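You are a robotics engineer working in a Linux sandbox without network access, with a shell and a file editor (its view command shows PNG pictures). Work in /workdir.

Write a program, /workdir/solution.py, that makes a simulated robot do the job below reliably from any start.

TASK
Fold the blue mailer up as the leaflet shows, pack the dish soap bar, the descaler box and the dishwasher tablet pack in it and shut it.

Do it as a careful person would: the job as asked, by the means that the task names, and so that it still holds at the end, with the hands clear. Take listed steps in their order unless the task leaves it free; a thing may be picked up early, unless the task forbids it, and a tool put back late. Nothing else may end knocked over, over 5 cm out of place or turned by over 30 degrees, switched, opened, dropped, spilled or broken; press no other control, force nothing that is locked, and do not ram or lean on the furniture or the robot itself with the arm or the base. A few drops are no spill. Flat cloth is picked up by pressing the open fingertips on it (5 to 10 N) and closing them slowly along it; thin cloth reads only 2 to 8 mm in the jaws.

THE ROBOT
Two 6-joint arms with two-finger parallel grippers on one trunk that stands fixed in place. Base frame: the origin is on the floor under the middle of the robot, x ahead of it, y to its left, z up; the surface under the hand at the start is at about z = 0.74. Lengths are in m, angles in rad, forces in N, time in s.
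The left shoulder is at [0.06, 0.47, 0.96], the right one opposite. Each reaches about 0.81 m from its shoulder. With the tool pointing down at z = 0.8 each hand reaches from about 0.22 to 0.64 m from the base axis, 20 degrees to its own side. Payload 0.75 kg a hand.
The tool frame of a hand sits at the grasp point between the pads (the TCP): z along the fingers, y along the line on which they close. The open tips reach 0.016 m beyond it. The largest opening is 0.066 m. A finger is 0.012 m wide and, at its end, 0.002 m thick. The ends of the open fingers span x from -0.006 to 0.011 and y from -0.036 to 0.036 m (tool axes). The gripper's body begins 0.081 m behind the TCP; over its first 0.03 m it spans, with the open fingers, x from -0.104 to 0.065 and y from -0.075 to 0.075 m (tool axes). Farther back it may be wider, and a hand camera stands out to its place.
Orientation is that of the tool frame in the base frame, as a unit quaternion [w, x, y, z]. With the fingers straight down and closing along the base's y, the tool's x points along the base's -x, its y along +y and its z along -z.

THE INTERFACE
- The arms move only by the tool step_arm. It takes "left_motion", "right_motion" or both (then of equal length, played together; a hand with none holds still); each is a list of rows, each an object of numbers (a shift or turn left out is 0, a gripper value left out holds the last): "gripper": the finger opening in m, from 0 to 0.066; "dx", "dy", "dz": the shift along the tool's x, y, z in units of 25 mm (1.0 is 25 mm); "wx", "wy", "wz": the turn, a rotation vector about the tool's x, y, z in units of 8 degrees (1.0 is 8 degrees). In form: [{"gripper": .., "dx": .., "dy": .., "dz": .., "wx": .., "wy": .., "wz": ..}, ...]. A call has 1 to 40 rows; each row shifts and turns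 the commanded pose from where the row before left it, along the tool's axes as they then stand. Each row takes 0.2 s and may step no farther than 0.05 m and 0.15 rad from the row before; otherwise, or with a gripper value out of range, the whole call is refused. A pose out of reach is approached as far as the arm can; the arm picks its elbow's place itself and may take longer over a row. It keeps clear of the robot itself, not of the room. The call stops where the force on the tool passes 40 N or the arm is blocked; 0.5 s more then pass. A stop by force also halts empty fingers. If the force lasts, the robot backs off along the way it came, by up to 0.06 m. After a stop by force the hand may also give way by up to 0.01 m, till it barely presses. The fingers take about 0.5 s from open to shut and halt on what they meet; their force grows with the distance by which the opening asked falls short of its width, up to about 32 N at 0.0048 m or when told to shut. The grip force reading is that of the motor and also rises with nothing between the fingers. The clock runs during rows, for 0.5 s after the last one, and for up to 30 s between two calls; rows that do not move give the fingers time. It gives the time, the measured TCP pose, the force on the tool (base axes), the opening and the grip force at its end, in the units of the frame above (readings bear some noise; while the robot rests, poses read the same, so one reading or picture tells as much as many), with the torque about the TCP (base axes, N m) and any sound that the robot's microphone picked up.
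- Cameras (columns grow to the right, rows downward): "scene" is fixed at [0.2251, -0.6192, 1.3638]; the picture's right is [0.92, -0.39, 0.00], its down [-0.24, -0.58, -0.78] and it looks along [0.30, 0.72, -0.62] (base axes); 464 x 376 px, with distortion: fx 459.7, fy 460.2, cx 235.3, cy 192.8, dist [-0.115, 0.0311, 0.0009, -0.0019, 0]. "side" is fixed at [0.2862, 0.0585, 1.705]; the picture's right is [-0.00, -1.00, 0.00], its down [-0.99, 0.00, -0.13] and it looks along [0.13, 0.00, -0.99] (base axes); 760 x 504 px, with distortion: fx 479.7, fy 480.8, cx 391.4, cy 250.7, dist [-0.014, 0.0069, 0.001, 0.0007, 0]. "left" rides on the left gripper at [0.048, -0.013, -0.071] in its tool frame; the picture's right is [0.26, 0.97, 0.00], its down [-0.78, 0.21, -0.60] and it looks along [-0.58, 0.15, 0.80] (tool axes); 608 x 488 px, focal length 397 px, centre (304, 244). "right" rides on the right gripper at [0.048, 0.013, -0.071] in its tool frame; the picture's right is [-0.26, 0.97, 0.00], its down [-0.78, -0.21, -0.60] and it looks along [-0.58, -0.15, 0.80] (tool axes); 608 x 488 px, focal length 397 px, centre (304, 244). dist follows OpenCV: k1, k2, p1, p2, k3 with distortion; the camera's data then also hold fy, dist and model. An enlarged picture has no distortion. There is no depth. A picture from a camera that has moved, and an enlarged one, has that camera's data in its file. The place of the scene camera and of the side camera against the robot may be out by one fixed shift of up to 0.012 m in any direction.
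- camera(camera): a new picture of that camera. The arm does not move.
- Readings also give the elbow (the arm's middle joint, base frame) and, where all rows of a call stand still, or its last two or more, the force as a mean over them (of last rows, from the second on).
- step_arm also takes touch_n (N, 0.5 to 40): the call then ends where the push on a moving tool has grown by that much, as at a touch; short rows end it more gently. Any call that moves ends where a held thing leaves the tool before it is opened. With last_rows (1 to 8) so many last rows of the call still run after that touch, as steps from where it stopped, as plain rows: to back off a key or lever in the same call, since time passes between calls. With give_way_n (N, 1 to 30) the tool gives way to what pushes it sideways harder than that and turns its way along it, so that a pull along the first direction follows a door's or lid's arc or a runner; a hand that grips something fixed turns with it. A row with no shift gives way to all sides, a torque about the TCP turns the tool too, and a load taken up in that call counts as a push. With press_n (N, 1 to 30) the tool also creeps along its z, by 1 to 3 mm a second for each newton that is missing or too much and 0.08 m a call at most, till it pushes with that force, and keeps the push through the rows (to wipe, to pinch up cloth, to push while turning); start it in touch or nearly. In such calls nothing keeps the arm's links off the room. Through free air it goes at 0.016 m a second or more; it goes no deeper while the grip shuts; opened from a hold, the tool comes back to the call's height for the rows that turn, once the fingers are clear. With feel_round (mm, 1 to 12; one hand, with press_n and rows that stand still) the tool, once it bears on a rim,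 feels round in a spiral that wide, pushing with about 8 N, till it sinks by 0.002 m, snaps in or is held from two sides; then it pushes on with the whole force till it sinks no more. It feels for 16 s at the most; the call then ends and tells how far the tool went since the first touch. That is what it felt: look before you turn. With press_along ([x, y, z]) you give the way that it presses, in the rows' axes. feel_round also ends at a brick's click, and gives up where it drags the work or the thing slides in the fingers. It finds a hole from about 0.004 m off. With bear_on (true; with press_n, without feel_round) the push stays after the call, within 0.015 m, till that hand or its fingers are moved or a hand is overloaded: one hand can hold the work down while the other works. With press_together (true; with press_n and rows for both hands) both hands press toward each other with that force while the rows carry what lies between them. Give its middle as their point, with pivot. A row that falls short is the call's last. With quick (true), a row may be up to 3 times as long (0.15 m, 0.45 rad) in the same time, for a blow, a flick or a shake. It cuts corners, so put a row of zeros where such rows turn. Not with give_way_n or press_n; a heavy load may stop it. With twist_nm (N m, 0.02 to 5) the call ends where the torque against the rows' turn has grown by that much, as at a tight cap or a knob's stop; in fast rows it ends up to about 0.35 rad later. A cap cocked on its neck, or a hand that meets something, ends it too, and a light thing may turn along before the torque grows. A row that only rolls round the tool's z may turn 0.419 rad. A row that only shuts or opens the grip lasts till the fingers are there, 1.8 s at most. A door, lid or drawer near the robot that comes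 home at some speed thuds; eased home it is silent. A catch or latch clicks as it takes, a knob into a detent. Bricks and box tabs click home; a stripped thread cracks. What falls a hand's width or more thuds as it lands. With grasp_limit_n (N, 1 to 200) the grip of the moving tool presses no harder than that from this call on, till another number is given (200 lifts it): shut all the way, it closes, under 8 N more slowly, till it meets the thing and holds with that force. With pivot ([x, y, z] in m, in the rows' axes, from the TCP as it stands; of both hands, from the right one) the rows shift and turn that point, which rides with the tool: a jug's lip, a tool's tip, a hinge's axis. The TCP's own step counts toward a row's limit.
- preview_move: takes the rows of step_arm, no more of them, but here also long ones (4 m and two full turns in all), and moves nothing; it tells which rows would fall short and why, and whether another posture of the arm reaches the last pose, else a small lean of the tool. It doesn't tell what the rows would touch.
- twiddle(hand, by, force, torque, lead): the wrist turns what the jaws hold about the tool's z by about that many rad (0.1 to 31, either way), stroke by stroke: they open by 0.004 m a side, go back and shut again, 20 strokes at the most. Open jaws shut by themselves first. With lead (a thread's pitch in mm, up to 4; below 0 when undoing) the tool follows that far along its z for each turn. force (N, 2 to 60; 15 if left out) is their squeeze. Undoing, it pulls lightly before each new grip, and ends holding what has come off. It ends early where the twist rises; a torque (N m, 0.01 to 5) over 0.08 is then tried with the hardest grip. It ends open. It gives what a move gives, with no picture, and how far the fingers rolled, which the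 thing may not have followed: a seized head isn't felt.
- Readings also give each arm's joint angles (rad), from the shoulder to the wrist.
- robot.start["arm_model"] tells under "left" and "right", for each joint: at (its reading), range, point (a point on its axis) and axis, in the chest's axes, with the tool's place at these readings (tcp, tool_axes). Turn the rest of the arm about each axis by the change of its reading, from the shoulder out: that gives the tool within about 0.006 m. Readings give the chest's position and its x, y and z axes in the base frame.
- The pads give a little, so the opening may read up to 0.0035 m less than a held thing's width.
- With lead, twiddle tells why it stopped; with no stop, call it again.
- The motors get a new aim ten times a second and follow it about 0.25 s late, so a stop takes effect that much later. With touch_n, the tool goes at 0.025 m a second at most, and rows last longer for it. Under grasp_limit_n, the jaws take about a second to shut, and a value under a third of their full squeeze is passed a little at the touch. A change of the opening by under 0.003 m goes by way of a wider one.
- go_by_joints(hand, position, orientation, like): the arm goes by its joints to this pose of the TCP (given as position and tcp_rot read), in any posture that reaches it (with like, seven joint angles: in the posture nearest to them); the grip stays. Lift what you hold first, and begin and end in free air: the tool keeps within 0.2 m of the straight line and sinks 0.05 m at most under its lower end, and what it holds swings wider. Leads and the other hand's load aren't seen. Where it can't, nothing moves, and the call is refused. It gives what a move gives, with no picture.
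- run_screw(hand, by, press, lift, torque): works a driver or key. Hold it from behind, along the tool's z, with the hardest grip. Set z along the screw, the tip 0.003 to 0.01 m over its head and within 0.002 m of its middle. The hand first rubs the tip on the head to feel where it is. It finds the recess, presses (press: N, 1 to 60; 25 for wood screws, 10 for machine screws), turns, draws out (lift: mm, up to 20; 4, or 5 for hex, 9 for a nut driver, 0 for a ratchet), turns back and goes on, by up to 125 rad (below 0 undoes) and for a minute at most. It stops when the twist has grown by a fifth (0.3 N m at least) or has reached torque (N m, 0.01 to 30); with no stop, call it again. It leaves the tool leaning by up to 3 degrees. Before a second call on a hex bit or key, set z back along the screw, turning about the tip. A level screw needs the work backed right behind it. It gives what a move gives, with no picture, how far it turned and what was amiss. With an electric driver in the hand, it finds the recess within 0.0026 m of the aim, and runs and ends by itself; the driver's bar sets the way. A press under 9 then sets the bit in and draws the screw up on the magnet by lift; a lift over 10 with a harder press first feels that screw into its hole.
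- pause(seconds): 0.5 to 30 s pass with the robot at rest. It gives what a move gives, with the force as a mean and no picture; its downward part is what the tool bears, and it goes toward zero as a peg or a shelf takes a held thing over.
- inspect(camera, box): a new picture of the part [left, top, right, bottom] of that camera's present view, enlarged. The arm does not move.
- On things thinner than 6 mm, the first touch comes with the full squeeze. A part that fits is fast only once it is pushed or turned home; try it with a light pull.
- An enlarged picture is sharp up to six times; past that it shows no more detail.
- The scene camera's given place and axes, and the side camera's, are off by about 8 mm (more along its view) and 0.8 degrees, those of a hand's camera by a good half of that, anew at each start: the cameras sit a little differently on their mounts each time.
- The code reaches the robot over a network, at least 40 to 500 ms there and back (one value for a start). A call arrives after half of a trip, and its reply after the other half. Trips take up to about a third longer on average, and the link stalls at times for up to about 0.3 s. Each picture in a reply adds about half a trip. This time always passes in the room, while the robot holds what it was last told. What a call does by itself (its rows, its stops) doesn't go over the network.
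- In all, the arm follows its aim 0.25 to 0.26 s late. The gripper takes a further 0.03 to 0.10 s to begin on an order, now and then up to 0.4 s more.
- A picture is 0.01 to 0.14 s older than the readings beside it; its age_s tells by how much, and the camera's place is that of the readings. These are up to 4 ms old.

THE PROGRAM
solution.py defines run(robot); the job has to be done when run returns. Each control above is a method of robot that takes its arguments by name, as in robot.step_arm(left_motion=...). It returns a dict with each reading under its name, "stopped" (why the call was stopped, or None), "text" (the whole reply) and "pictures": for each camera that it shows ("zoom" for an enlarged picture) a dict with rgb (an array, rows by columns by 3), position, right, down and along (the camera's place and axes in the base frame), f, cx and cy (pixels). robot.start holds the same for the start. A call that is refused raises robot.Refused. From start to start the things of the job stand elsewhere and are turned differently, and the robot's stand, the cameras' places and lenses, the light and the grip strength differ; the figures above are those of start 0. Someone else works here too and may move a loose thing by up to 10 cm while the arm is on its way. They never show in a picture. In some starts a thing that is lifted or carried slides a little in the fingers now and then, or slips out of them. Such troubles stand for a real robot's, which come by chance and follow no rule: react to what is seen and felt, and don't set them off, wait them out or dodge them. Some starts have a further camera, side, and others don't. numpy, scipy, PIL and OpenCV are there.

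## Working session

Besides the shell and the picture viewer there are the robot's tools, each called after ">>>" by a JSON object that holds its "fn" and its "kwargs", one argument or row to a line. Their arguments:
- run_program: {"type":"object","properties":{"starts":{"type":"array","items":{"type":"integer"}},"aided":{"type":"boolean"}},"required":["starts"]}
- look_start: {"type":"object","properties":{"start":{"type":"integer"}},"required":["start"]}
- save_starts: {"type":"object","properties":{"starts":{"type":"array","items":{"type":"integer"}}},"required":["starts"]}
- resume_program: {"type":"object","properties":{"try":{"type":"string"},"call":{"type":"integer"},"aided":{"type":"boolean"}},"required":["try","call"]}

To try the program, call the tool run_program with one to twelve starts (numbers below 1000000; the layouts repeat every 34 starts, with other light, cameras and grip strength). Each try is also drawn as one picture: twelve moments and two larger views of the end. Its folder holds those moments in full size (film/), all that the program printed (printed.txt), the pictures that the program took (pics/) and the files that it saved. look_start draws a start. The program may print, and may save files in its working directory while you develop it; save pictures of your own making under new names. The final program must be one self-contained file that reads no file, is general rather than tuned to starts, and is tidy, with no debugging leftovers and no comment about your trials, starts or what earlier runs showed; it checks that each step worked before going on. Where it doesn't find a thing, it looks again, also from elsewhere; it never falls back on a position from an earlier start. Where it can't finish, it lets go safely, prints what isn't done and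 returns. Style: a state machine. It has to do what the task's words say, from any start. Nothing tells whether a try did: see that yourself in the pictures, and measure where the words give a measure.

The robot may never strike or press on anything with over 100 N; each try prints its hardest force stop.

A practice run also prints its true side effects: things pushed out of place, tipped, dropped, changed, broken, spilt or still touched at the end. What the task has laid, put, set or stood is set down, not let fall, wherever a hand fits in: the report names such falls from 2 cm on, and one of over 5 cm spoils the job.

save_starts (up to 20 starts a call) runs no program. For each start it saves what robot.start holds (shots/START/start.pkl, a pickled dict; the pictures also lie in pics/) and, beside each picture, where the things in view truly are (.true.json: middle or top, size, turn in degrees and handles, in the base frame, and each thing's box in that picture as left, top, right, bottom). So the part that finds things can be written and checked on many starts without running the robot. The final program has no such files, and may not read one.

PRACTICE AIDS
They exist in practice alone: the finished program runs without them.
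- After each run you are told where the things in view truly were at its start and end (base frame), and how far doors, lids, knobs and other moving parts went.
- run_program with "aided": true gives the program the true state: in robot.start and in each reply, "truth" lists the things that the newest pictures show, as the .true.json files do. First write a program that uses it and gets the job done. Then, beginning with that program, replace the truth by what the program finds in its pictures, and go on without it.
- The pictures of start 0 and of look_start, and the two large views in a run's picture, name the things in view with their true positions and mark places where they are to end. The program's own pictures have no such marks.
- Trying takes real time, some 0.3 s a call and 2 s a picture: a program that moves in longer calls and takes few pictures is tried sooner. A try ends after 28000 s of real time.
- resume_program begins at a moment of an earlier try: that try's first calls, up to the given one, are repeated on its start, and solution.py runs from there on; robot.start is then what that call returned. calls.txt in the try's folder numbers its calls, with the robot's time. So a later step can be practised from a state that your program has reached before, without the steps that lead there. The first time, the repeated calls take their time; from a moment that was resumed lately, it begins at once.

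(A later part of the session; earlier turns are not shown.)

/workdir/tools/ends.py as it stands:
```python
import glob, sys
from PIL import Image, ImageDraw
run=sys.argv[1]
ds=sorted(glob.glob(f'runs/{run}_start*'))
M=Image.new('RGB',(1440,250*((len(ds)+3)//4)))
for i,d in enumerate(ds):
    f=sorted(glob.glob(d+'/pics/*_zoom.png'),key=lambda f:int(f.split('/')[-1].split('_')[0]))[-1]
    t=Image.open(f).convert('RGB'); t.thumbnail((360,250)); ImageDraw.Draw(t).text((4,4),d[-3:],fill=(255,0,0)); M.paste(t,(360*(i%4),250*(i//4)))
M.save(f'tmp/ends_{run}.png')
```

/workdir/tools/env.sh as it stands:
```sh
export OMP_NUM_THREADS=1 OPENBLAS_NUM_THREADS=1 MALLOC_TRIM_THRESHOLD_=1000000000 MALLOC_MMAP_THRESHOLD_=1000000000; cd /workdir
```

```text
truly, parts that move: blue mailer right back ear turns from 90 (shut) to 0 (open) degrees: 0 at the start, -45.1 to 141.6 on the way, 89.4 at the end; blue mailer right inner wall turns from 90 (shut) to 0 (open) degrees: -0 at the start, -0 to 109.5 on the way, 97 at the end; blue mailer right wall top turns from 90 (shut) to 0 (open) degrees: -0 at the start, -0 to 99.2 on the way, 82.3 at the end; blue mailer right outer wall turns from 90 (shut) to 0 (open) degrees: -0 at the start, -0.1 to 90.4 on the way, 89.6 at the end; blue mailer right lid wing turns from 90 (shut) to 0 (open) degrees: 0 at the start, 0 to 172 on the way, 99.4 at the end; blue mailer right front ear turns from 90 (shut) to 0 (open) degrees: -0 at the start, -48.7 to 139.4 on the way, 89.3 at the end; blue mailer back wall turns from 90 (shut) to 0 (open) degrees: -0 at the start, -0 to 154 on the way, 91.2 at the end; blue mailer lid turns from 90 (shut) to 0 (open) degrees: -0 at the start, -0 to 91.8 on the way, 91.6 at the end

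start 278: the program ran to its end; ended at 1161 s after 754 calls; force stops 0; side effects: none; picture: runs/092_start278/film.png
truly, at the start (base frame, m): blue mailer middle [0.365, -0.029, 0.741], turned -127.0 degrees; dish soap bar middle [0.316, 0.228, 0.749], turned 21.0 degrees; blue mailer inside top [0.368, -0.032, 0.743], turned -127.0 degrees; descaler box middle [0.515, 0.229, 0.748], turned -91.0 degrees; dishwasher tablet pack middle [0.52, -0.316, 0.748], turned -39.0 degrees; blue mailer right outer wall middle [0.296, -0.121, 0.741], turned to -0.0 degrees (shut 90.0, open 0.0); blue mailer right wall top middle [0.275, -0.149, 0.741], turned to -0.0 degrees (shut 90.0, open 0.0); blue mailer right back ear middle [0.365, -0.154, 0.741], turned to 0.0 degrees (shut 90.0, open 0.0); blue mailer left front ear middle [0.365, 0.096, 0.741], turned to -0.0 degrees (shut 90.0, open 0.0); blue mailer right inner wall middle [0.254, -0.176, 0.741], turned to -0.0 degrees (shut 90.0, open 0.0); vent tube middle [0.422, 0.375, 0.8], turned -90.0 degrees; blue mailer right front ear middle [0.245, -0.063, 0.741], turned to -0.0 degrees (shut 90.0, open 0.0); blue mailer right lid wing middle [0.429, -0.196, 0.741], turned to 0.0 degrees (shut 90.0, open 0.0); blue mailer front wall middle [0.304, 0.017, 0.741], turned to 0.0 degrees (shut 90.0, open 0.0); blue mailer back wall middle [0.427, -0.076, 0.741], turned to -0.0 degrees (shut 90.0, open 0.0); blue mailer left outer wall middle [0.434, 0.063, 0.741], turned to -0.0 degrees (shut 90.0, open 0.0)
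truly, at the end (base frame, m): blue mailer middle [0.364, -0.018, 0.741], turned -87.0 degrees; dish soap bar middle [0.368, -0.015, 0.769], turned -177.0 degrees; blue mailer inside top [0.368, -0.017, 0.743], turned -87.0 degrees; descaler box middle [0.369, 0.021, 0.751], turned 178.0 degrees; dishwasher tablet pack middle [0.368, -0.042, 0.751], turned 3.0 degrees; vent tube middle [0.422, 0.375, 0.8], turned -90.0 degrees; vent tube middle [0.492, 0.375, 0.8], turned -90.0 degrees; vent tube middle [0.562, 0.375, 0.8], turned -90.0 degrees; bottle teat middle [0.402, 0.465, 0.758], turned -90.0 degrees; blue mailer right wall top middle [0.368, -0.098, 0.805], turned to 81.8 degrees (shut 90.0, open 0.0); bottle teat middle [0.487, 0.465, 0.758], turned -90.0 degrees; blue mailer right outer wall middle [0.369, -0.101, 0.773], turned to 89.6 degrees (shut 90.0, open 0.0); blue mailer right front ear middle [0.34, -0.099, 0.773], turned to 89.3 degrees (shut 90.0, open 0.0); blue mailer right inner wall middle [0.368, -0.094, 0.775], turned to 97.4 degrees (shut 90.0, open 0.0); blue mailer right back ear middle [0.394, -0.096, 0.771], turned to 89.4 degrees (shut 90.0, open 0.0); blue mailer right lid wing middle [0.37, -0.086, 0.78], turned to 98.9 degrees (shut 90.0, open 0.0)
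truly, parts that move: blue mailer right outer wall turns from 90 (shut) to 0 (open) degrees: -0 at the start, -0.1 to 90.4 on the way, 89.6 at the end; blue mailer right wall top turns from 90 (shut) to 0 (open) degrees: -0 at the start, -0 to 97.6 on the way, 81.8 at the end; blue mailer right back ear turns from 90 (shut) to 0 (open) degrees: 0 at the start, -44.2 to 138.2 on the way, 89.4 at the end; blue mailer left front ear turns from 90 (shut) to 0 (open) degrees: -0 at the start, -43.4 to 148.6 on the way, 89.3 at the end; blue mailer right inner wall turns from 90 (shut) to 0 (open) degrees: -0 at the start, -0 to 110.8 on the way, 97.4 at the end; blue mailer right front ear turns from 90 (shut) to 0 (open) degrees: -0 at the start, -43.4 to 139.8 on the way, 89.3 at the end; blue mailer right lid wing turns from 90 (shut) to 0 (open) degrees: 0 at the start, 0 to 172 on the way, 98.9 at the end; blue mailer front wall turns from 90 (shut) to 0 (open) degrees: 0 at the start, 0 to 153.4 on the way, 84.9 at the end

start 279: the program ran to its end; ended at 1371 s after 879 calls; force stops 0; side effects: none; picture: runs/092_start279/film.png
truly, at the start (base frame, m): blue mailer middle [0.298, -0.124, 0.741], turned -91.0 degrees; dish soap bar middle [0.611, 0.066, 0.749], turned -21.0 degrees; blue mailer inside top [0.302, -0.124, 0.743], turned -91.0 degrees; descaler box middle [0.472, 0.102, 0.748], turned 74.0 degrees; dishwasher tablet pack middle [0.47, -0.347, 0.748], turned 80.0 degrees; blue mailer right back ear middle [0.371, -0.225, 0.741], turned to 0.0 degrees (shut 90.0, open 0.0); blue mailer right lid wing middle [0.447, -0.222, 0.741], turned to 0.0 degrees (shut 90.0, open 0.0); blue mailer right outer wall middle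 [0.295, -0.239, 0.741], turned to -0.0 degrees (shut 90.0, open 0.0); blue mailer right wall top middle [0.295, -0.274, 0.741], turned to -0.0 degrees (shut 90.0, open 0.0); blue mailer right inner wall middle [0.294, -0.308, 0.741], turned to -0.0 degrees (shut 90.0, open 0.0); blue mailer back wall middle [0.375, -0.126, 0.741], turned to -0.0 degrees (shut 90.0, open 0.0); blue mailer lid middle [0.45, -0.127, 0.741], turned to -0.0 degrees (shut 90.0, open 0.0); blue mailer right front ear middle [0.22, -0.222, 0.741], turned to -0.0 degrees (shut 90.0, open 0.0); vent tube middle [0.372, 0.275, 0.8], turned -90.0 degrees; blue mailer tuck flap middle [0.522, -0.129, 0.741], turned to -0.0 degrees (shut 90.0, open 0.0); blue mailer left inner wall middle [0.302, 0.06, 0.741], turned to -0.0 degrees (shut 90.0, open 0.0)
truly, at the end (base frame, m): blue mailer middle [0.33, -0.082, 0.741], turned -88.0 degrees; dish soap bar middle [0.329, -0.082, 0.769], turned 1.0 degrees; blue mailer inside top [0.334, -0.082, 0.743], turned -88.0 degrees; descaler box middle [0.333, -0.049, 0.751], turned 0.0 degrees; dishwasher tablet pack middle [0.337, -0.106, 0.751], turned 1.0 degrees; vent tube middle [0.372, 0.275, 0.8], turned -90.0 degrees; vent tube middle [0.442, 0.275, 0.8], turned -90.0 degrees; vent tube middle [0.512, 0.275, 0.8], turned -90.0 degrees; blue mailer right wall top middle [0.333, -0.162, 0.805], turned to 85.0 degrees (shut 90.0, open 0.0); bottle teat middle [0.352, 0.365, 0.758], turned -90.0 degrees; bottle teat middle [0.437, 0.365, 0.758], turned -90.0 degrees; blue mailer right outer wall middle [0.333, -0.165, 0.773], turned to 89.6 degrees (shut 90.0, open 0.0); blue mailer right back ear middle [0.358, -0.161, 0.771], turned to 89.4 degrees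 (shut 90.0, open 0.0); blue mailer right inner wall middle [0.332, -0.158, 0.774], turned to 94.3 degrees (shut 90.0, open 0.0); blue mailer right lid wing middle [0.334, -0.15, 0.78], turned to 98.9 degrees (shut 90.0, open 0.0); blue mailer right front ear middle [0.304, -0.162, 0.773], turned to 89.3 degrees (shut 90.0, open 0.0)
truly, parts that move: blue mailer right back ear turns from 90 (shut) to 0 (open) degrees: 0 at the start, -42.1 to 141.8 on the way, 89.4 at the end; blue mailer right lid wing turns from 90 (shut) to 0 (open) degrees: 0 at the start, 0 to 172 on the way, 98.9 at the end; blue mailer right outer wall turns from 90 (shut) to 0 (open) degrees: -0 at the start, -0.1 to 90.4 on the way, 89.6 at the end; blue mailer right wall top turns from 90 (shut) to 0 (open) degrees: -0 at the start, -0 to 98.5 on the way, 85 at the end; blue mailer right inner wall turns from 90 (shut) to 0 (open) degrees: -0 at the start, -0 to 112.4 on the way, 94.3 at the end; blue mailer back wall turns from 90 (shut) to 0 (open) degrees: -0 at the start, -0 to 153.1 on the way, 91.2 at the end; blue mailer lid turns from 90 (shut) to 0 (open) degrees: -0 at the start, -0.1 to 91.8 on the way, 91.6 at the end; blue mailer right front ear turns from 90 (shut) to 0 (open) degrees: -0 at the start, -45.8 to 136.2 on the way, 89.3 at the end

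start 280: the program ran to its end; ended at 1379 s after 848 calls; force stops 0; side effects: none; picture: runs/092_start280/film.png
truly, at the start (base frame, m): blue mailer middle [0.353, -0.085, 0.741], turned -95.0 degrees; dish soap bar middle [0.407, 0.223, 0.749], turned 66.0 degrees; blue mailer inside top [0.357, -0.085, 0.743], turned -95.0 degrees; descaler box middle [0.475, 0.098, 0.748], turned -68.0 degrees; dishwasher tablet pack middle [0.486, -0.31, 0.748], turned -120.0 degrees; blue mailer left wall top middle [0.366, 0.065, 0.741], turned to -0.0 degrees (shut 90.0, open 0.0); blue mailer left inner wall middle [0.369, 0.098, 0.741], turned to -0.0 degrees (shut 90.0, open 0.0); blue mailer left outer wall middle [0.363, 0.03, 0.741], turned to -0.0 degrees (shut 90.0, open 0.0); blue mailer left front ear middle [0.286, 0.021, 0.741], turned to -0.0 degrees (shut 90.0, open 0.0); blue mailer left back ear middle [0.437, 0.008, 0.741], turned to 0.0 degrees (shut 90.0, open 0.0); blue mailer right wall top middle [0.339, -0.234, 0.741], turned to -0.0 degrees (shut 90.0, open 0.0); blue mailer right outer wall middle [0.342, -0.199, 0.741], turned to -0.0 degrees (shut 90.0, open 0.0); blue mailer right inner wall middle [0.336, -0.268, 0.741], turned to -0.0 degrees (shut 90.0, open 0.0); blue mailer right back ear middle [0.419, -0.191, 0.741], turned to 0.0 degrees (shut 90.0, open 0.0); blue mailer right front ear middle [0.269, -0.177, 0.741], turned to -0.0 degrees (shut 90.0, open 0.0); blue mailer front wall middle [0.276, -0.078, 0.741], turned to 0.0 degrees (shut 90.0, open 0.0)
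truly, at the end (base frame, m): blue mailer middle [0.376, -0.04, 0.741], turned -92.0 degrees; dish soap bar middle [0.378, -0.042, 0.769], turned -2.0 degrees; blue mailer inside top [0.38, -0.04, 0.743], turned -92.0 degrees; descaler box middle [0.377, -0.015, 0.751], turned -2.0 degrees; dishwasher tablet pack middle [0.376, -0.064, 0.751], turned 178.0 degrees; vent tube middle [0.422, 0.325, 0.8], turned -90.0 degrees; vent tube middle [0.492, 0.325, 0.8], turned -90.0 degrees; vent tube middle [0.562, 0.325, 0.8], turned -90.0 degrees; bottle teat middle [0.402, 0.415, 0.758], turned -90.0 degrees; blue mailer right wall top middle [0.374, -0.12, 0.805], turned to 82.9 degrees (shut 90.0, open 0.0); bottle teat middle [0.487, 0.415, 0.758], turned -90.0 degrees; blue mailer right outer wall middle [0.373, -0.124, 0.773], turned to 89.6 degrees (shut 90.0, open 0.0); blue mailer right inner wall middle [0.374, -0.117, 0.775], turned to 96.4 degrees (shut 90.0, open 0.0); blue mailer right front ear middle [0.345, -0.119, 0.773], turned to 89.3 degrees (shut 90.0, open 0.0); blue mailer right back ear middle [0.399, -0.121, 0.771], turned to 89.4 degrees (shut 90.0, open 0.0); blue mailer right lid wing middle [0.376, -0.109, 0.78], turned to 99.0 degrees (shut 90.0, open 0.0)
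truly, parts that move: blue mailer left wall top turns from 90 (shut) to 0 (open) degrees: -0 at the start, -0.2 to 98.8 on the way, 83.2 at the end; blue mailer left inner wall turns from 90 (shut) to 0 (open) degrees: -0 at the start, -0 to 107.9 on the way, 96.1 at the end; blue mailer left outer wall turns from 90 (shut) to 0 (open) degrees: -0 at the start, -0.3 to 90.3 on the way, 89.6 at the end; blue mailer left front ear turns from 90 (shut) to 0 (open) degrees: -0 at the start, -41.5 to 140.8 on the way, 89.3 at the end; blue mailer left back ear turns from 90 (shut) to 0 (open) degrees: 0 at the start, -41.8 to 149.3 on the way, 89.4 at the end; blue mailer right wall top turns from 90 (shut) to 0 (open) degrees: -0 at the start, -0 to 98.5 on the way, 82.9 at the end; blue mailer right outer wall turns from 90 (shut) to 0 (open) degrees: -0 at the start, -0.1 to 90.4 on the way, 89.6 at the end; blue mailer right inner wall turns from 90 (shut) to 0 (open) degrees: -0 at the start, -0 to 111.6 on the way, 96.4 at the end

start 281: the program ran to its end; ended at 1427 s after 934 calls; force stops 0; side effects: none; picture: runs/092_start281/film.png
truly, at the start (base frame, m): blue mailer middle [0.381, -0.039, 0.741], turned -126.0 degrees; dish soap bar middle [0.548, 0.211, 0.749], turned 44.0 degrees; blue mailer inside top [0.385, -0.042, 0.743], turned -126.0 degrees; descaler box middle [0.318, 0.267, 0.748], turned -27.0 degrees; dishwasher tablet pack middle [0.563, -0.317, 0.748], turned 29.0 degrees; blue mailer right front ear middle [0.262, -0.076, 0.741], turned to -0.0 degrees (shut 90.0, open 0.0); vent tube middle [0.422, 0.325, 0.8], turned -90.0 degrees; blue mailer right outer wall middle [0.314, -0.133, 0.741], turned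 to -0.0 degrees (shut 90.0, open 0.0); blue mailer right wall top middle [0.294, -0.161, 0.741], turned to -0.0 degrees (shut 90.0, open 0.0); blue mailer right inner wall middle [0.274, -0.189, 0.741], turned to -0.0 degrees (shut 90.0, open 0.0); blue mailer front wall middle [0.319, 0.005, 0.741], turned to 0.0 degrees (shut 90.0, open 0.0); blue mailer left front ear middle [0.378, 0.086, 0.741], turned to -0.0 degrees (shut 90.0, open 0.0); blue mailer right back ear middle [0.384, -0.164, 0.741], turned to 0.0 degrees (shut 90.0, open 0.0); vent tube middle [0.492, 0.325, 0.8], turned -90.0 degrees; blue mailer back wall middle [0.444, -0.084, 0.741], turned to -0.0 degrees (shut 90.0, open 0.0); blue mailer left outer wall middle [0.448, 0.054, 0.741], turned to -0.0 degrees (shut 90.0, open 0.0)
truly, at the end (base frame, m): blue mailer middle [0.342, -0.039, 0.741], turned -91.0 degrees; dish soap bar middle [0.337, -0.038, 0.769], turned 0.0 degrees; blue mailer inside top [0.346, -0.039, 0.743], turned -91.0 degrees; descaler box middle [0.347, -0.006, 0.751], turned 176.0 degrees; dishwasher tablet pack middle [0.343, -0.062, 0.751], turned -1.0 degrees; vent tube middle [0.422, 0.325, 0.8], turned -90.0 degrees; vent tube middle [0.492, 0.325, 0.8], turned -90.0 degrees; vent tube middle [0.562, 0.325, 0.8], turned -90.0 degrees; bottle teat middle [0.402, 0.415, 0.758], turned -90.0 degrees; blue mailer right wall top middle [0.341, -0.119, 0.805], turned to 90.3 degrees (shut 90.0, open 0.0); bottle teat middle [0.487, 0.415, 0.758], turned -90.0 degrees; blue mailer right outer wall middle [0.341, -0.123, 0.773], turned to 89.6 degrees (shut 90.0, open 0.0); blue mailer right back ear middle [0.366, -0.12, 0.771], turned to 89.4 degrees (shut 90.0,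 open 0.0); blue mailer right inner wall middle [0.341, -0.116, 0.774], turned to 89.0 degrees (shut 90.0, open 0.0); blue mailer right lid wing middle [0.343, -0.108, 0.78], turned to 99.2 degrees (shut 90.0, open 0.0); blue mailer right front ear middle [0.313, -0.119, 0.773], turned to 89.3 degrees (shut 90.0, open 0.0)
truly, parts that move: blue mailer right front ear turns from 90 (shut) to 0 (open) degrees: -0 at the start, -45 to 142.5 on the way, 89.3 at the end; blue mailer right outer wall turns from 90 (shut) to 0 (open) degrees: -0 at the start, -0.1 to 90.4 on the way, 89.6 at the end; blue mailer right wall top turns from 90 (shut) to 0 (open) degrees: -0 at the start, -0 to 99.1 on the way, 90.3 at the end; blue mailer right inner wall turns from 90 (shut) to 0 (open) degrees: -0 at the start, -0 to 111 on the way, 89 at the end; blue mailer front wall turns from 90 (shut) to 0 (open) degrees: 0 at the start, 0 to 153.8 on the way, 85.2 at the end; blue mailer left front ear turns from 90 (shut) to 0 (open) degrees: -0 at the start, -45 to 133.8 on the way, 89.3 at the end; blue mailer right back ear turns from 90 (shut) to 0 (open) degrees: 0 at the start, -46.2 to 142.5 on the way, 89.4 at the end; blue mailer back wall turns from 90 (shut) to 0 (open) degrees: -0 at the start, -0 to 154.3 on the way, 91.2 at the end

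start 282: the program ran to its end; ended at 1391 s after 809 calls; force stops 0; side effects: none; picture: runs/092_start282/film.png
truly, at the start (base frame, m): blue mailer middle [0.258, 0.016, 0.741], turned -100.0 degrees; dish soap bar middle [0.347, 0.318, 0.749], turned -43.0 degrees; blue mailer inside top [0.262, 0.016, 0.743], turned -100.0 degrees; descaler box middle [0.487, 0.207, 0.748], turned -115.0 degrees; dishwasher tablet pack middle [0.5, -0.214, 0.748], turned -12.0 degrees; blue mailer right back ear middle [0.315, -0.095, 0.741], turned to 0.0 degrees (shut 90.0, open 0.0); blue mailer right outer wall middle [0.238, -0.097, 0.741], turned to -0.0 degrees (shut 90.0, open 0.0); blue mailer right wall top middle [0.232, -0.131, 0.741], turned to -0.0 degrees (shut 90.0, open 0.0); blue mailer back wall middle [0.334, 0.003, 0.741], turned to -0.0 degrees (shut 90.0, open 0.0); blue mailer right inner wall middle [0.226, -0.165, 0.741], turned to -0.0 degrees (shut 90.0, open 0.0); blue mailer right lid wing middle [0.391, -0.104, 0.741], turned to 0.0 degrees (shut 90.0, open 0.0); vent tube middle [0.322, 0.425, 0.8], turned -90.0 degrees; blue mailer lid middle [0.408, -0.011, 0.741], turned to -0.0 degrees (shut 90.0, open 0.0); vent tube middle [0.392, 0.425, 0.8], turned -90.0 degrees; blue mailer front wall middle [0.183, 0.03, 0.741], turned to 0.0 degrees (shut 90.0, open 0.0); vent tube middle [0.462, 0.425, 0.8], turned -90.0 degrees
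truly, at the end (base frame, m): blue mailer middle [0.373, -0.013, 0.741], turned -88.0 degrees; dish soap bar middle [0.374, -0.01, 0.769], turned -178.0 degrees; blue mailer inside top [0.377, -0.013, 0.743], turned -88.0 degrees; descaler box middle [0.375, 0.019, 0.751], turned 179.0 degrees; dishwasher tablet pack middle [0.376, -0.037, 0.751], turned 2.0 degrees; vent tube middle [0.392, 0.425, 0.8], turned -90.0 degrees; vent tube middle [0.322, 0.425, 0.8], turned -90.0 degrees; vent tube middle [0.462, 0.425, 0.8], turned -90.0 degrees; blue mailer right wall top middle [0.375, -0.093, 0.805], turned to 82.7 degrees (shut 90.0, open 0.0); bottle teat middle [0.387, 0.515, 0.758], turned -90.0 degrees; bottle teat middle [0.302, 0.515, 0.758], turned -90.0 degrees; blue mailer right outer wall middle [0.375, -0.096, 0.773], turned to 89.6 degrees (shut 90.0, open 0.0); bottle teat middle [0.472, 0.515, 0.758], turned -90.0 degrees; blue mailer right front ear middle [0.347, -0.094, 0.773], turned to 89.3 degrees (shut 90.0, open 0.0); blue mailer right inner wall middle [0.375, -0.089, 0.775], turned to 96.6 degrees (shut 90.0, open 0.0); blue mailer left wall top middle [0.37, 0.068, 0.805], turned to 81.6 degrees (shut 90.0, open 0.0)
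truly, parts that move: blue mailer right back ear turns from 90 (shut) to 0 (open) degrees: 0 at the start, -44.6 to 140.7 on the way, 89.4 at the end; blue mailer right outer wall turns from 90 (shut) to 0 (open) degrees: -0 at the start, -0.1 to 90.4 on the way, 89.6 at the end; blue mailer right wall top turns from 90 (shut) to 0 (open) degrees: -0 at the start, -0.4 to 99.2 on the way, 82.7 at the end; blue mailer back wall turns from 90 (shut) to 0 (open) degrees: -0 at the start, -0 to 153.6 on the way, 91.2 at the end; blue mailer right inner wall turns from 90 (shut) to 0 (open) degrees: -0 at the start, -0 to 109.4 on the way, 96.6 at the end; blue mailer right lid wing turns from 90 (shut) to 0 (open) degrees: 0 at the start, -0.1 to 172 on the way, 99.2 at the end; blue mailer lid turns from 90 (shut) to 0 (open) degrees: -0 at the start, -2.6 to 91.8 on the way, 91.6 at the end; blue mailer front wall turns from 90 (shut) to 0 (open) degrees: 0 at the start, 0 to 153.7 on the way, 85 at the end

start 283: the program ran to its end; ended at 1706 s after 934 calls; force stops 0; side effects: none; picture: runs/092_start283/film.png
truly, at the start (base frame, m): blue mailer middle [0.354, -0.131, 0.741], turned -105.0 degrees; dish soap bar middle [0.408, 0.202, 0.749], turned -9.0 degrees; blue mailer inside top [0.358, -0.132, 0.743], turned -105.0 degrees; descaler box middle [0.59, 0.037, 0.748], turned 111.0 degrees; dishwasher tablet pack middle [0.507, -0.372, 0.748], turned 18.0 degrees; blue mailer left wall top middle [0.393, 0.014, 0.741], turned to -0.0 degrees (shut 90.0, open 0.0); blue mailer left inner wall middle [0.401, 0.047, 0.741], turned to -0.0 degrees (shut 90.0, open 0.0); blue mailer left outer wall middle [0.384, -0.02, 0.741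], turned to -0.0 degrees (shut 90.0, open 0.0); blue mailer left front ear middle [0.307, -0.015, 0.741], turned to -0.0 degrees (shut 90.0, open 0.0); blue mailer left back ear middle [0.453, -0.054, 0.741], turned to 0.0 degrees (shut 90.0, open 0.0); blue mailer front wall middle [0.28, -0.111, 0.741], turned to 0.0 degrees (shut 90.0, open 0.0); blue mailer right back ear middle [0.401, -0.246, 0.741], turned to 0.0 degrees (shut 90.0, open 0.0); blue mailer right wall top middle [0.315, -0.275, 0.741], turned to -0.0 degrees (shut 90.0, open 0.0); blue mailer right outer wall middle [0.324, -0.242, 0.741], turned to -0.0 degrees (shut 90.0, open 0.0); blue mailer right lid wing middle [0.476, -0.261, 0.741], turned to 0.0 degrees (shut 90.0, open 0.0); blue mailer right inner wall middle [0.306, -0.308, 0.741], turned to -0.0 degrees (shut 90.0, open 0.0)
truly, at the end (base frame, m): blue mailer middle [0.364, -0.058, 0.741], turned -91.0 degrees; dish soap bar middle [0.362, -0.055, 0.769], turned -2.0 degrees; blue mailer inside top [0.368, -0.058, 0.743], turned -91.0 degrees; descaler box middle [0.364, -0.024, 0.751], turned -4.0 degrees; dishwasher tablet pack middle [0.364, -0.083, 0.751], turned 178.0 degrees; vent tube middle [0.422, 0.325, 0.8], turned -90.0 degrees; vent tube middle [0.492, 0.325, 0.8], turned -90.0 degrees; vent tube middle [0.562, 0.325, 0.8], turned -90.0 degrees; bottle teat middle [0.402, 0.415, 0.758], turned -90.0 degrees; blue mailer right wall top middle [0.362, -0.138, 0.805], turned to 81.7 degrees (shut 90.0, open 0.0); bottle teat middle [0.487, 0.415, 0.758], turned -90.0 degrees; blue mailer right outer wall middle [0.362, -0.142, 0.773], turned to 89.6 degrees (shut 90.0, open 0.0); blue mailer right inner wall middle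 [0.362, -0.134, 0.775], turned to 97.5 degrees (shut 90.0, open 0.0); blue mailer right back ear middle [0.387, -0.139, 0.771], turned to 89.4 degrees (shut 90.0, open 0.0); blue mailer right lid wing middle [0.365, -0.126, 0.78], turned to 99.3 degrees (shut 90.0, open 0.0); blue mailer right front ear middle [0.336, -0.138, 0.772], turned to 89.4 degrees (shut 90.0, open 0.0)
truly, parts that move: blue mailer left wall top turns from 90 (shut) to 0 (open) degrees: -0 at the start, -0.4 to 99.3 on the way, 95 at the end; blue mailer left inner wall turns from 90 (shut) to 0 (open) degrees: -0 at the start, -0 to 112.5 on the way, 84.4 at the end; blue mailer left outer wall turns from 90 (shut) to 0 (open) degrees: -0 at the start, -0.4 to 90.3 on the way, 89.6 at the end; blue mailer left front ear turns from 90 (shut) to 0 (open) degrees: -0 at the start, -40.1 to 142.7 on the way, 89.4 at the end; blue mailer left back ear turns from 90 (shut) to 0 (open) degrees: 0 at the start, -48.9 to 150.4 on the way, 89.4 at the end; blue mailer front wall turns from 90 (shut) to 0 (open) degrees: 0 at the start, 0 to 152.4 on the way, 89.1 at the end; blue mailer right back ear turns from 90 (shut) to 0 (open) degrees: 0 at the start, -48.9 to 141.2 on the way, 89.4 at the end; blue mailer right wall top turns from 90 (shut) to 0 (open) degrees: -0 at the start, -0 to 99.1 on the way, 81.7 at the end

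start 284: the program ran to its end; ended at 1394 s after 803 calls; force stops 0; side effects: none; picture: runs/092_start284/film.png
truly, at the start (base frame, m): blue mailer middle [0.27, -0.037, 0.741], turned -90.0 degrees; dish soap bar middle [0.407, 0.174, 0.749], turned 123.0 degrees; blue mailer inside top [0.274, -0.037, 0.743], turned -90.0 degrees; descaler box middle [0.278, 0.285, 0.748], turned 27.0 degrees; dishwasher tablet pack middle [0.544, -0.233, 0.748], turned -39.0 degrees; vent tube middle [0.372, 0.325, 0.8], turned -90.0 degrees; vent tube middle [0.442, 0.325, 0.8], turned -90.0 degrees; vent tube middle [0.512, 0.325, 0.8], turned -90.0 degrees; blue mailer left inner wall middle [0.272, 0.147, 0.741], turned to -0.0 degrees (shut 90.0, open 0.0); blue mailer right back ear middle [0.345, -0.137, 0.741], turned to 0.0 degrees (shut 90.0, open 0.0); blue mailer left wall top middle [0.272, 0.113, 0.741], turned to -0.0 degrees (shut 90.0, open 0.0); blue mailer left back ear middle [0.347, 0.062, 0.741], turned to 0.0 degrees (shut 90.0, open 0.0); blue mailer right outer wall middle [0.269, -0.152, 0.741], turned to -0.0 degrees (shut 90.0, open 0.0); blue mailer left lid wing middle [0.423, 0.057, 0.741], turned to 0.0 degrees (shut 90.0, open 0.0); blue mailer right lid wing middle [0.421, -0.133, 0.741], turned to 0.0 degrees (shut 90.0, open 0.0); blue mailer back wall middle [0.348, -0.037, 0.741], turned to -0.0 degrees (shut 90.0, open 0.0)
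truly, at the end (base frame, m): blue mailer middle [0.369, -0.055, 0.741], turned -90.0 degrees; dish soap bar middle [0.371, -0.055, 0.769], turned -1.0 degrees; blue mailer inside top [0.373, -0.055, 0.743], turned -90.0 degrees; descaler box middle [0.374, -0.019, 0.751], turned 178.0 degrees; dishwasher tablet pack middle [0.375, -0.076, 0.751], turned -2.0 degrees; vent tube middle [0.372, 0.325, 0.8], turned -90.0 degrees; vent tube middle [0.442, 0.325, 0.8], turned -90.0 degrees; vent tube middle [0.512, 0.325, 0.8], turned -90.0 degrees; bottle teat middle [0.352, 0.415, 0.758], turned -90.0 degrees; bottle teat middle [0.437, 0.415, 0.758], turned -90.0 degrees; blue mailer right wall top middle [0.369, -0.135, 0.805], turned to 83.2 degrees (shut 90.0, open 0.0); blue mailer right outer wall middle [0.369, -0.139, 0.773], turned to 89.6 degrees (shut 90.0, open 0.0); blue mailer right inner wall middle [0.369, -0.132, 0.775], turned to 96.1 degrees (shut 90.0, open 0.0); bottle teat middle [0.522, 0.415, 0.758], turned -90.0 degrees; blue mailer right back ear middle [0.395, -0.135, 0.771], turned to 89.4 degrees (shut 90.0, open 0.0); blue mailer right front ear middle [0.342, -0.135, 0.772], turned to 89.3 degrees (shut 90.0, open 0.0)
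truly, parts that move: blue mailer left inner wall turns from 90 (shut) to 0 (open) degrees: -0 at the start, -0.1 to 110.8 on the way, 97.6 at the end; blue mailer right back ear turns from 90 (shut) to 0 (open) degrees: 0 at the start, -44.3 to 141.1 on the way, 89.4 at the end; blue mailer left wall top turns from 90 (shut) to 0 (open) degrees: -0 at the start, -0 to 99.3 on the way, 81.6 at the end; blue mailer left back ear turns from 90 (shut) to 0 (open) degrees: 0 at the start, -44.3 to 149.4 on the way, 89.4 at the end; blue mailer right outer wall turns from 90 (shut) to 0 (open) degrees: -0 at the start, -0.1 to 90.4 on the way, 89.6 at the end; blue mailer left lid wing turns from 90 (shut) to 0 (open) degrees: 0 at the start, -1.5 to 172 on the way, 99.5 at the end; blue mailer right lid wing turns from 90 (shut) to 0 (open) degrees: 0 at the start, 0 to 172 on the way, 99.3 at the end; blue mailer back wall turns from 90 (shut) to 0 (open) degrees: -0 at the start, -0 to 153.7 on the way, 91.2 at the end

start 285: the program ran to its end; ended at 1529 s after 857 calls; force stops 0; side effects: none; picture: runs/092_start285/film.png
truly, at the start (base frame, m): blue mailer middle [0.274, -0.019, 0.741], turned -96.0 degrees; dish soap bar middle [0.51, 0.134, 0.749], turned 13.0 degrees; blue mailer inside top [0.278, -0.019, 0.743], turned -96.0 degrees; descaler box middle [0.486, 0.217, 0.748], turned 145.0 degrees; dishwasher tablet pack middle [0.544, -0.261, 0.748], turned 54.0 degrees; blue mailer right back ear middle [0.339, -0.125, 0.741], turned to 0.0 degrees (shut 90.0, open 0.0); blue mailer right lid wing middle [0.415, -0.128, 0.741], turned to 0.0 degrees (shut 90.0, open 0.0); blue mailer left inner wall middle [0.292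, 0.164, 0.741], turned to -0.0 degrees (shut 90.0, open 0.0); blue mailer left wall top middle [0.289, 0.13, 0.741], turned to -0.0 degrees (shut 90.0, open 0.0); blue mailer right wall top middle [0.259, -0.168, 0.741], turned to -0.0 degrees (shut 90.0, open 0.0); blue mailer left outer wall middle [0.285, 0.096, 0.741], turned to -0.0 degrees (shut 90.0, open 0.0); blue mailer right inner wall middle [0.256, -0.202, 0.741], turned to -0.0 degrees (shut 90.0, open 0.0); blue mailer right outer wall middle [0.262, -0.133, 0.741], turned to -0.0 degrees (shut 90.0, open 0.0); blue mailer left back ear middle [0.359, 0.073, 0.741], turned to 0.0 degrees (shut 90.0, open 0.0); blue mailer left front ear middle [0.209, 0.088, 0.741], turned to -0.0 degrees (shut 90.0, open 0.0); blue mailer back wall middle [0.351, -0.026, 0.741], turned to -0.0 degrees (shut 90.0, open 0.0)
truly, at the end (base frame, m): blue mailer middle [0.377, -0.044, 0.741], turned -86.0 degrees; dish soap bar middle [0.38, -0.043, 0.769], turned 5.0 degrees; blue mailer inside top [0.381, -0.043, 0.743], turned -86.0 degrees; descaler box middle [0.381, -0.01, 0.751], turned -2.0 degrees; dishwasher tablet pack middle [0.382, -0.065, 0.751], turned 3.0 degrees; vent tube middle [0.372, 0.375, 0.8], turned -90.0 degrees; vent tube middle [0.442, 0.375, 0.8], turned -90.0 degrees; vent tube middle [0.512, 0.375, 0.8], turned -90.0 degrees; blue mailer right wall top middle [0.383, -0.124, 0.805], turned to 87.2 degrees (shut 90.0, open 0.0); bottle teat middle [0.352, 0.465, 0.758], turned -90.0 degrees; bottle teat middle [0.437, 0.465, 0.758], turned -90.0 degrees; blue mailer right outer wall middle [0.384, -0.127, 0.773], turned to 89.6 degrees (shut 90.0, open 0.0); blue mailer right front ear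 middle [0.356, -0.126, 0.772], turned to 89.3 degrees (shut 90.0, open 0.0); blue mailer right inner wall middle [0.383, -0.12, 0.774], turned to 92.1 degrees (shut 90.0, open 0.0); blue mailer right lid wing middle [0.385, -0.112, 0.78], turned to 99.5 degrees (shut 90.0, open 0.0); blue mailer right back ear middle [0.408, -0.122, 0.771], turned to 89.4 degrees (shut 90.0, open 0.0)
truly, parts that move: blue mailer right back ear turns from 90 (shut) to 0 (open) degrees: 0 at the start, -50.7 to 142.7 on the way, 89.4 at the end; blue mailer right lid wing turns from 90 (shut) to 0 (open) degrees: 0 at the start, 0 to 172 on the way, 99.5 at the end; blue mailer left inner wall turns from 90 (shut) to 0 (open) degrees: -0 at the start, -0 to 111.7 on the way, 98.5 at the end; blue mailer left wall top turns from 90 (shut) to 0 (open) degrees: -0 at the start, -0 to 97.6 on the way, 80.7 at the end; blue mailer right wall top turns from 90 (shut) to 0 (open) degrees: -0 at the start, -0 to 97.3 on the way, 87.2 at the end; blue mailer left outer wall turns from 90 (shut) to 0 (open) degrees: -0 at the start, -0.2 to 90.4 on the way, 89.6 at the end; blue mailer right inner wall turns from 90 (shut) to 0 (open) degrees: -0 at the start, -0.1 to 110 on the way, 92.1 at the end; blue mailer right outer wall turns from 90 (shut) to 0 (open) degrees: -0 at the start, -0.1 to 90.4 on the way, 89.6 at the end

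start 286: the program ran to its end; ended at 1238 s after 794 calls; force stops 0; side effects: none; picture: runs/092_start286/film.png
truly, at the start (base frame, m): blue mailer middle [0.394, -0.069, 0.741], turned -100.0 degrees; dish soap bar middle [0.365, 0.248, 0.749], turned -129.0 degrees; blue mailer inside top [0.398, -0.07, 0.743], turned -100.0 degrees; descaler box middle [0.454, 0.27, 0.748], turned 73.0 degrees; dishwasher tablet pack middle [0.479, -0.317, 0.748], turned 47.0 degrees; blue mailer left inner wall middle [0.425, 0.112, 0.741], turned to -0.0 degrees (shut 90.0, open 0.0); blue mailer left wall top middle [0.419, 0.078, 0.741], turned to -0.0 degrees (shut 90.0, open 0.0); blue mailer left outer wall middle [0.413, 0.044, 0.741], turned to -0.0 degrees (shut 90.0, open 0.0); blue mailer right wall top middle [0.368, -0.217, 0.741], turned to -0.0 degrees (shut 90.0, open 0.0); blue mailer right inner wall middle [0.362, -0.25, 0.741], turned to -0.0 degrees (shut 90.0, open 0.0); blue mailer left front ear middle [0.336, 0.042, 0.741], turned to -0.0 degrees (shut 90.0, open 0.0); blue mailer right outer wall middle [0.374, -0.183, 0.741], turned to -0.0 degrees (shut 90.0, open 0.0); blue mailer right back ear middle [0.451, -0.18, 0.741], turned to 0.0 degrees (shut 90.0, open 0.0); vent tube middle [0.472, 0.375, 0.8], turned -90.0 degrees; blue mailer right front ear middle [0.302, -0.154, 0.741], turned to -0.0 degrees (shut 90.0, open 0.0); blue mailer right lid wing middle [0.527, -0.189, 0.741], turned to 0.0 degrees (shut 90.0, open 0.0)
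truly, at the end (base frame, m): blue mailer middle [0.373, -0.03, 0.741], turned -88.0 degrees; dish soap bar middle [0.378, -0.03, 0.769], turned -178.0 degrees; blue mailer inside top [0.377, -0.03, 0.743], turned -88.0 degrees; descaler box middle [0.379, 0.002, 0.751], turned 0.0 degrees; dishwasher tablet pack middle [0.377, -0.055, 0.751], turned 2.0 degrees; vent tube middle [0.472, 0.375, 0.8], turned -90.0 degrees; vent tube middle [0.542, 0.375, 0.8], turned -90.0 degrees; blue mailer right wall top middle [0.376, -0.11, 0.805], turned to 84.5 degrees (shut 90.0, open 0.0); bottle teat middle [0.452, 0.465, 0.758], turned -90.0 degrees; vent tube middle [0.612, 0.375, 0.8], turned -90.0 degrees; blue mailer right outer wall middle [0.376, -0.113, 0.773], turned to 89.6 degrees (shut 90.0, open 0.0); blue mailer right front ear middle [0.347, -0.111, 0.773], turned to 89.3 degrees (shut 90.0, open 0.0); blue mailer right inner wall middle [0.375, -0.106, 0.775], turned to 94.9 degrees (shut 90.0, open 0.0); blue mailer right lid wing middle [0.377, -0.098, 0.78], turned to 98.9 degrees (shut 90.0, open 0.0); blue mailer right back ear middle [0.401, -0.109, 0.771], turned to 89.4 degrees (shut 90.0, open 0.0); bottle teat middle [0.537, 0.465, 0.758], turned -90.0 degrees
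truly, parts that move: blue mailer left inner wall turns from 90 (shut) to 0 (open) degrees: -0 at the start, -0 to 111.9 on the way, 97.4 at the end; blue mailer left wall top turns from 90 (shut) to 0 (open) degrees: -0 at the start, -0 to 98.1 on the way, 81.8 at the end; blue mailer left outer wall turns from 90 (shut) to 0 (open) degrees: -0 at the start, -0.2 to 90.3 on the way, 89.6 at the end; blue mailer right wall top turns from 90 (shut) to 0 (open) degrees: -0 at the start, -0 to 97.9 on the way, 84.5 at the end; blue mailer right inner wall turns from 90 (shut) to 0 (open) degrees: -0 at the start, -0 to 110.5 on the way, 94.9 at the end; blue mailer left front ear turns from 90 (shut) to 0 (open) degrees: -0 at the start, -40.5 to 139 on the way, 89.3 at the end; blue mailer right outer wall turns from 90 (shut) to 0 (open) degrees: -0 at the start, -0.1 to 90.4 on the way, 89.6 at the end; blue mailer right back ear turns from 90 (shut) to 0 (open) degrees: 0 at the start, -42.2 to 139.3 on the way, 89.4 at the end
```

```bash
cd /workdir; . tools/env.sh; python3 tools/ends.py 092; cmp solution.py runs/092_start286/solution.py && echo same; grep -H . runs/09[012]_start*/printed.txt | cut -c1-170; grep -n -i -E "start [0-9]|run [0-9]{2}|trial|debug|TODO|open\(|np\.load|imread|imwrite" solution.py; grep -n -E "^(import|from) " solution.py
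```

```text
same
runs/090_start253/printed.txt:lay the blank straight: the descaler box has been moved
runs/090_start255/printed.txt:lay the blank straight: the dish soap bar has been moved
runs/090_start255/printed.txt:pack the descaler box: stopped in row 15 (left hand): the held thing left the tool; the commanded pose is now the measured one
runs/090_start255/printed.txt:pack the descaler box: stopped in row 8 (left hand): the held thing left the tool; the commanded pose is now the measured one
runs/090_start259/printed.txt:pack the tablet pack: stopped in row 14 (right hand): the held thing left the tool; the commanded pose is now the measured one
runs/090_start260/printed.txt:lay the blank straight: the descaler box has been moved
runs/091_start268/printed.txt:lay the blank straight: the dishwasher tablet pack has slipped out of the fingers
runs/091_start268/printed.txt:while letting go: stopped in row 2 (right hand): the held thing left the tool; the commanded pose is now the measured one
runs/091_start268/printed.txt:lay the blank straight: stopped in row 30 (right hand): the held thing left the tool; the commanded pose is now the measured one
runs/091_start268/printed.txt:pack the descaler box: the descaler box has been moved
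runs/091_start271/printed.txt:stand the back wall up: the right arm cannot reach [586. -74.  41.]
runs/091_start272/printed.txt:pack the tablet pack: the dishwasher tablet pack has been moved
runs/091_start274/printed.txt:lay the blank straight: the dishwasher tablet pack has been moved
runs/092_start275/printed.txt:pack the soap bar: stopped in row 9 (left hand): the held thing left the tool; the commanded pose is now the measured one
7:import copy
8:import itertools
9:from functools import cache, partial
11:import cv2
12:import numpy as np
13:from scipy import ndimage
14:from scipy.spatial import cKDTree
15:from scipy.spatial.transform import Rotation
```

View /workdir/tmp/ends_092.png

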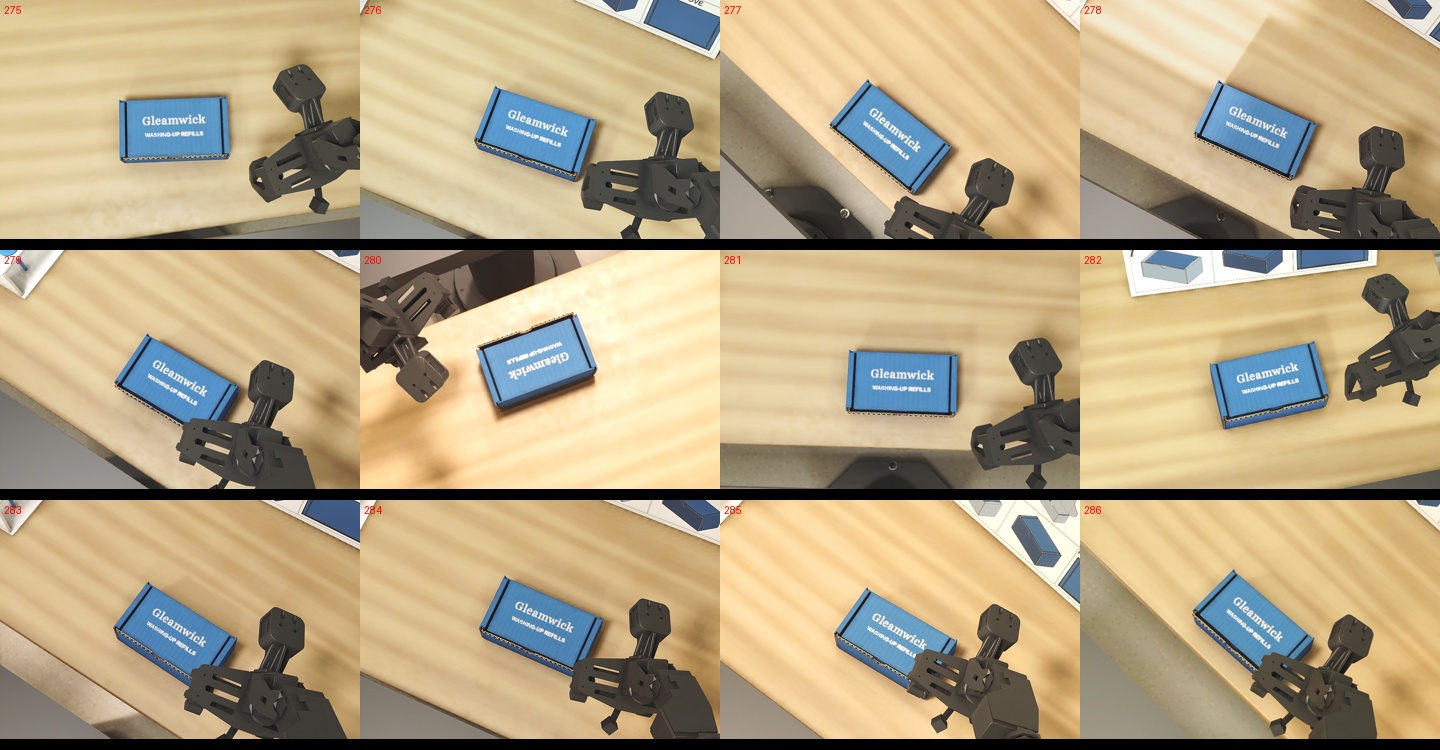

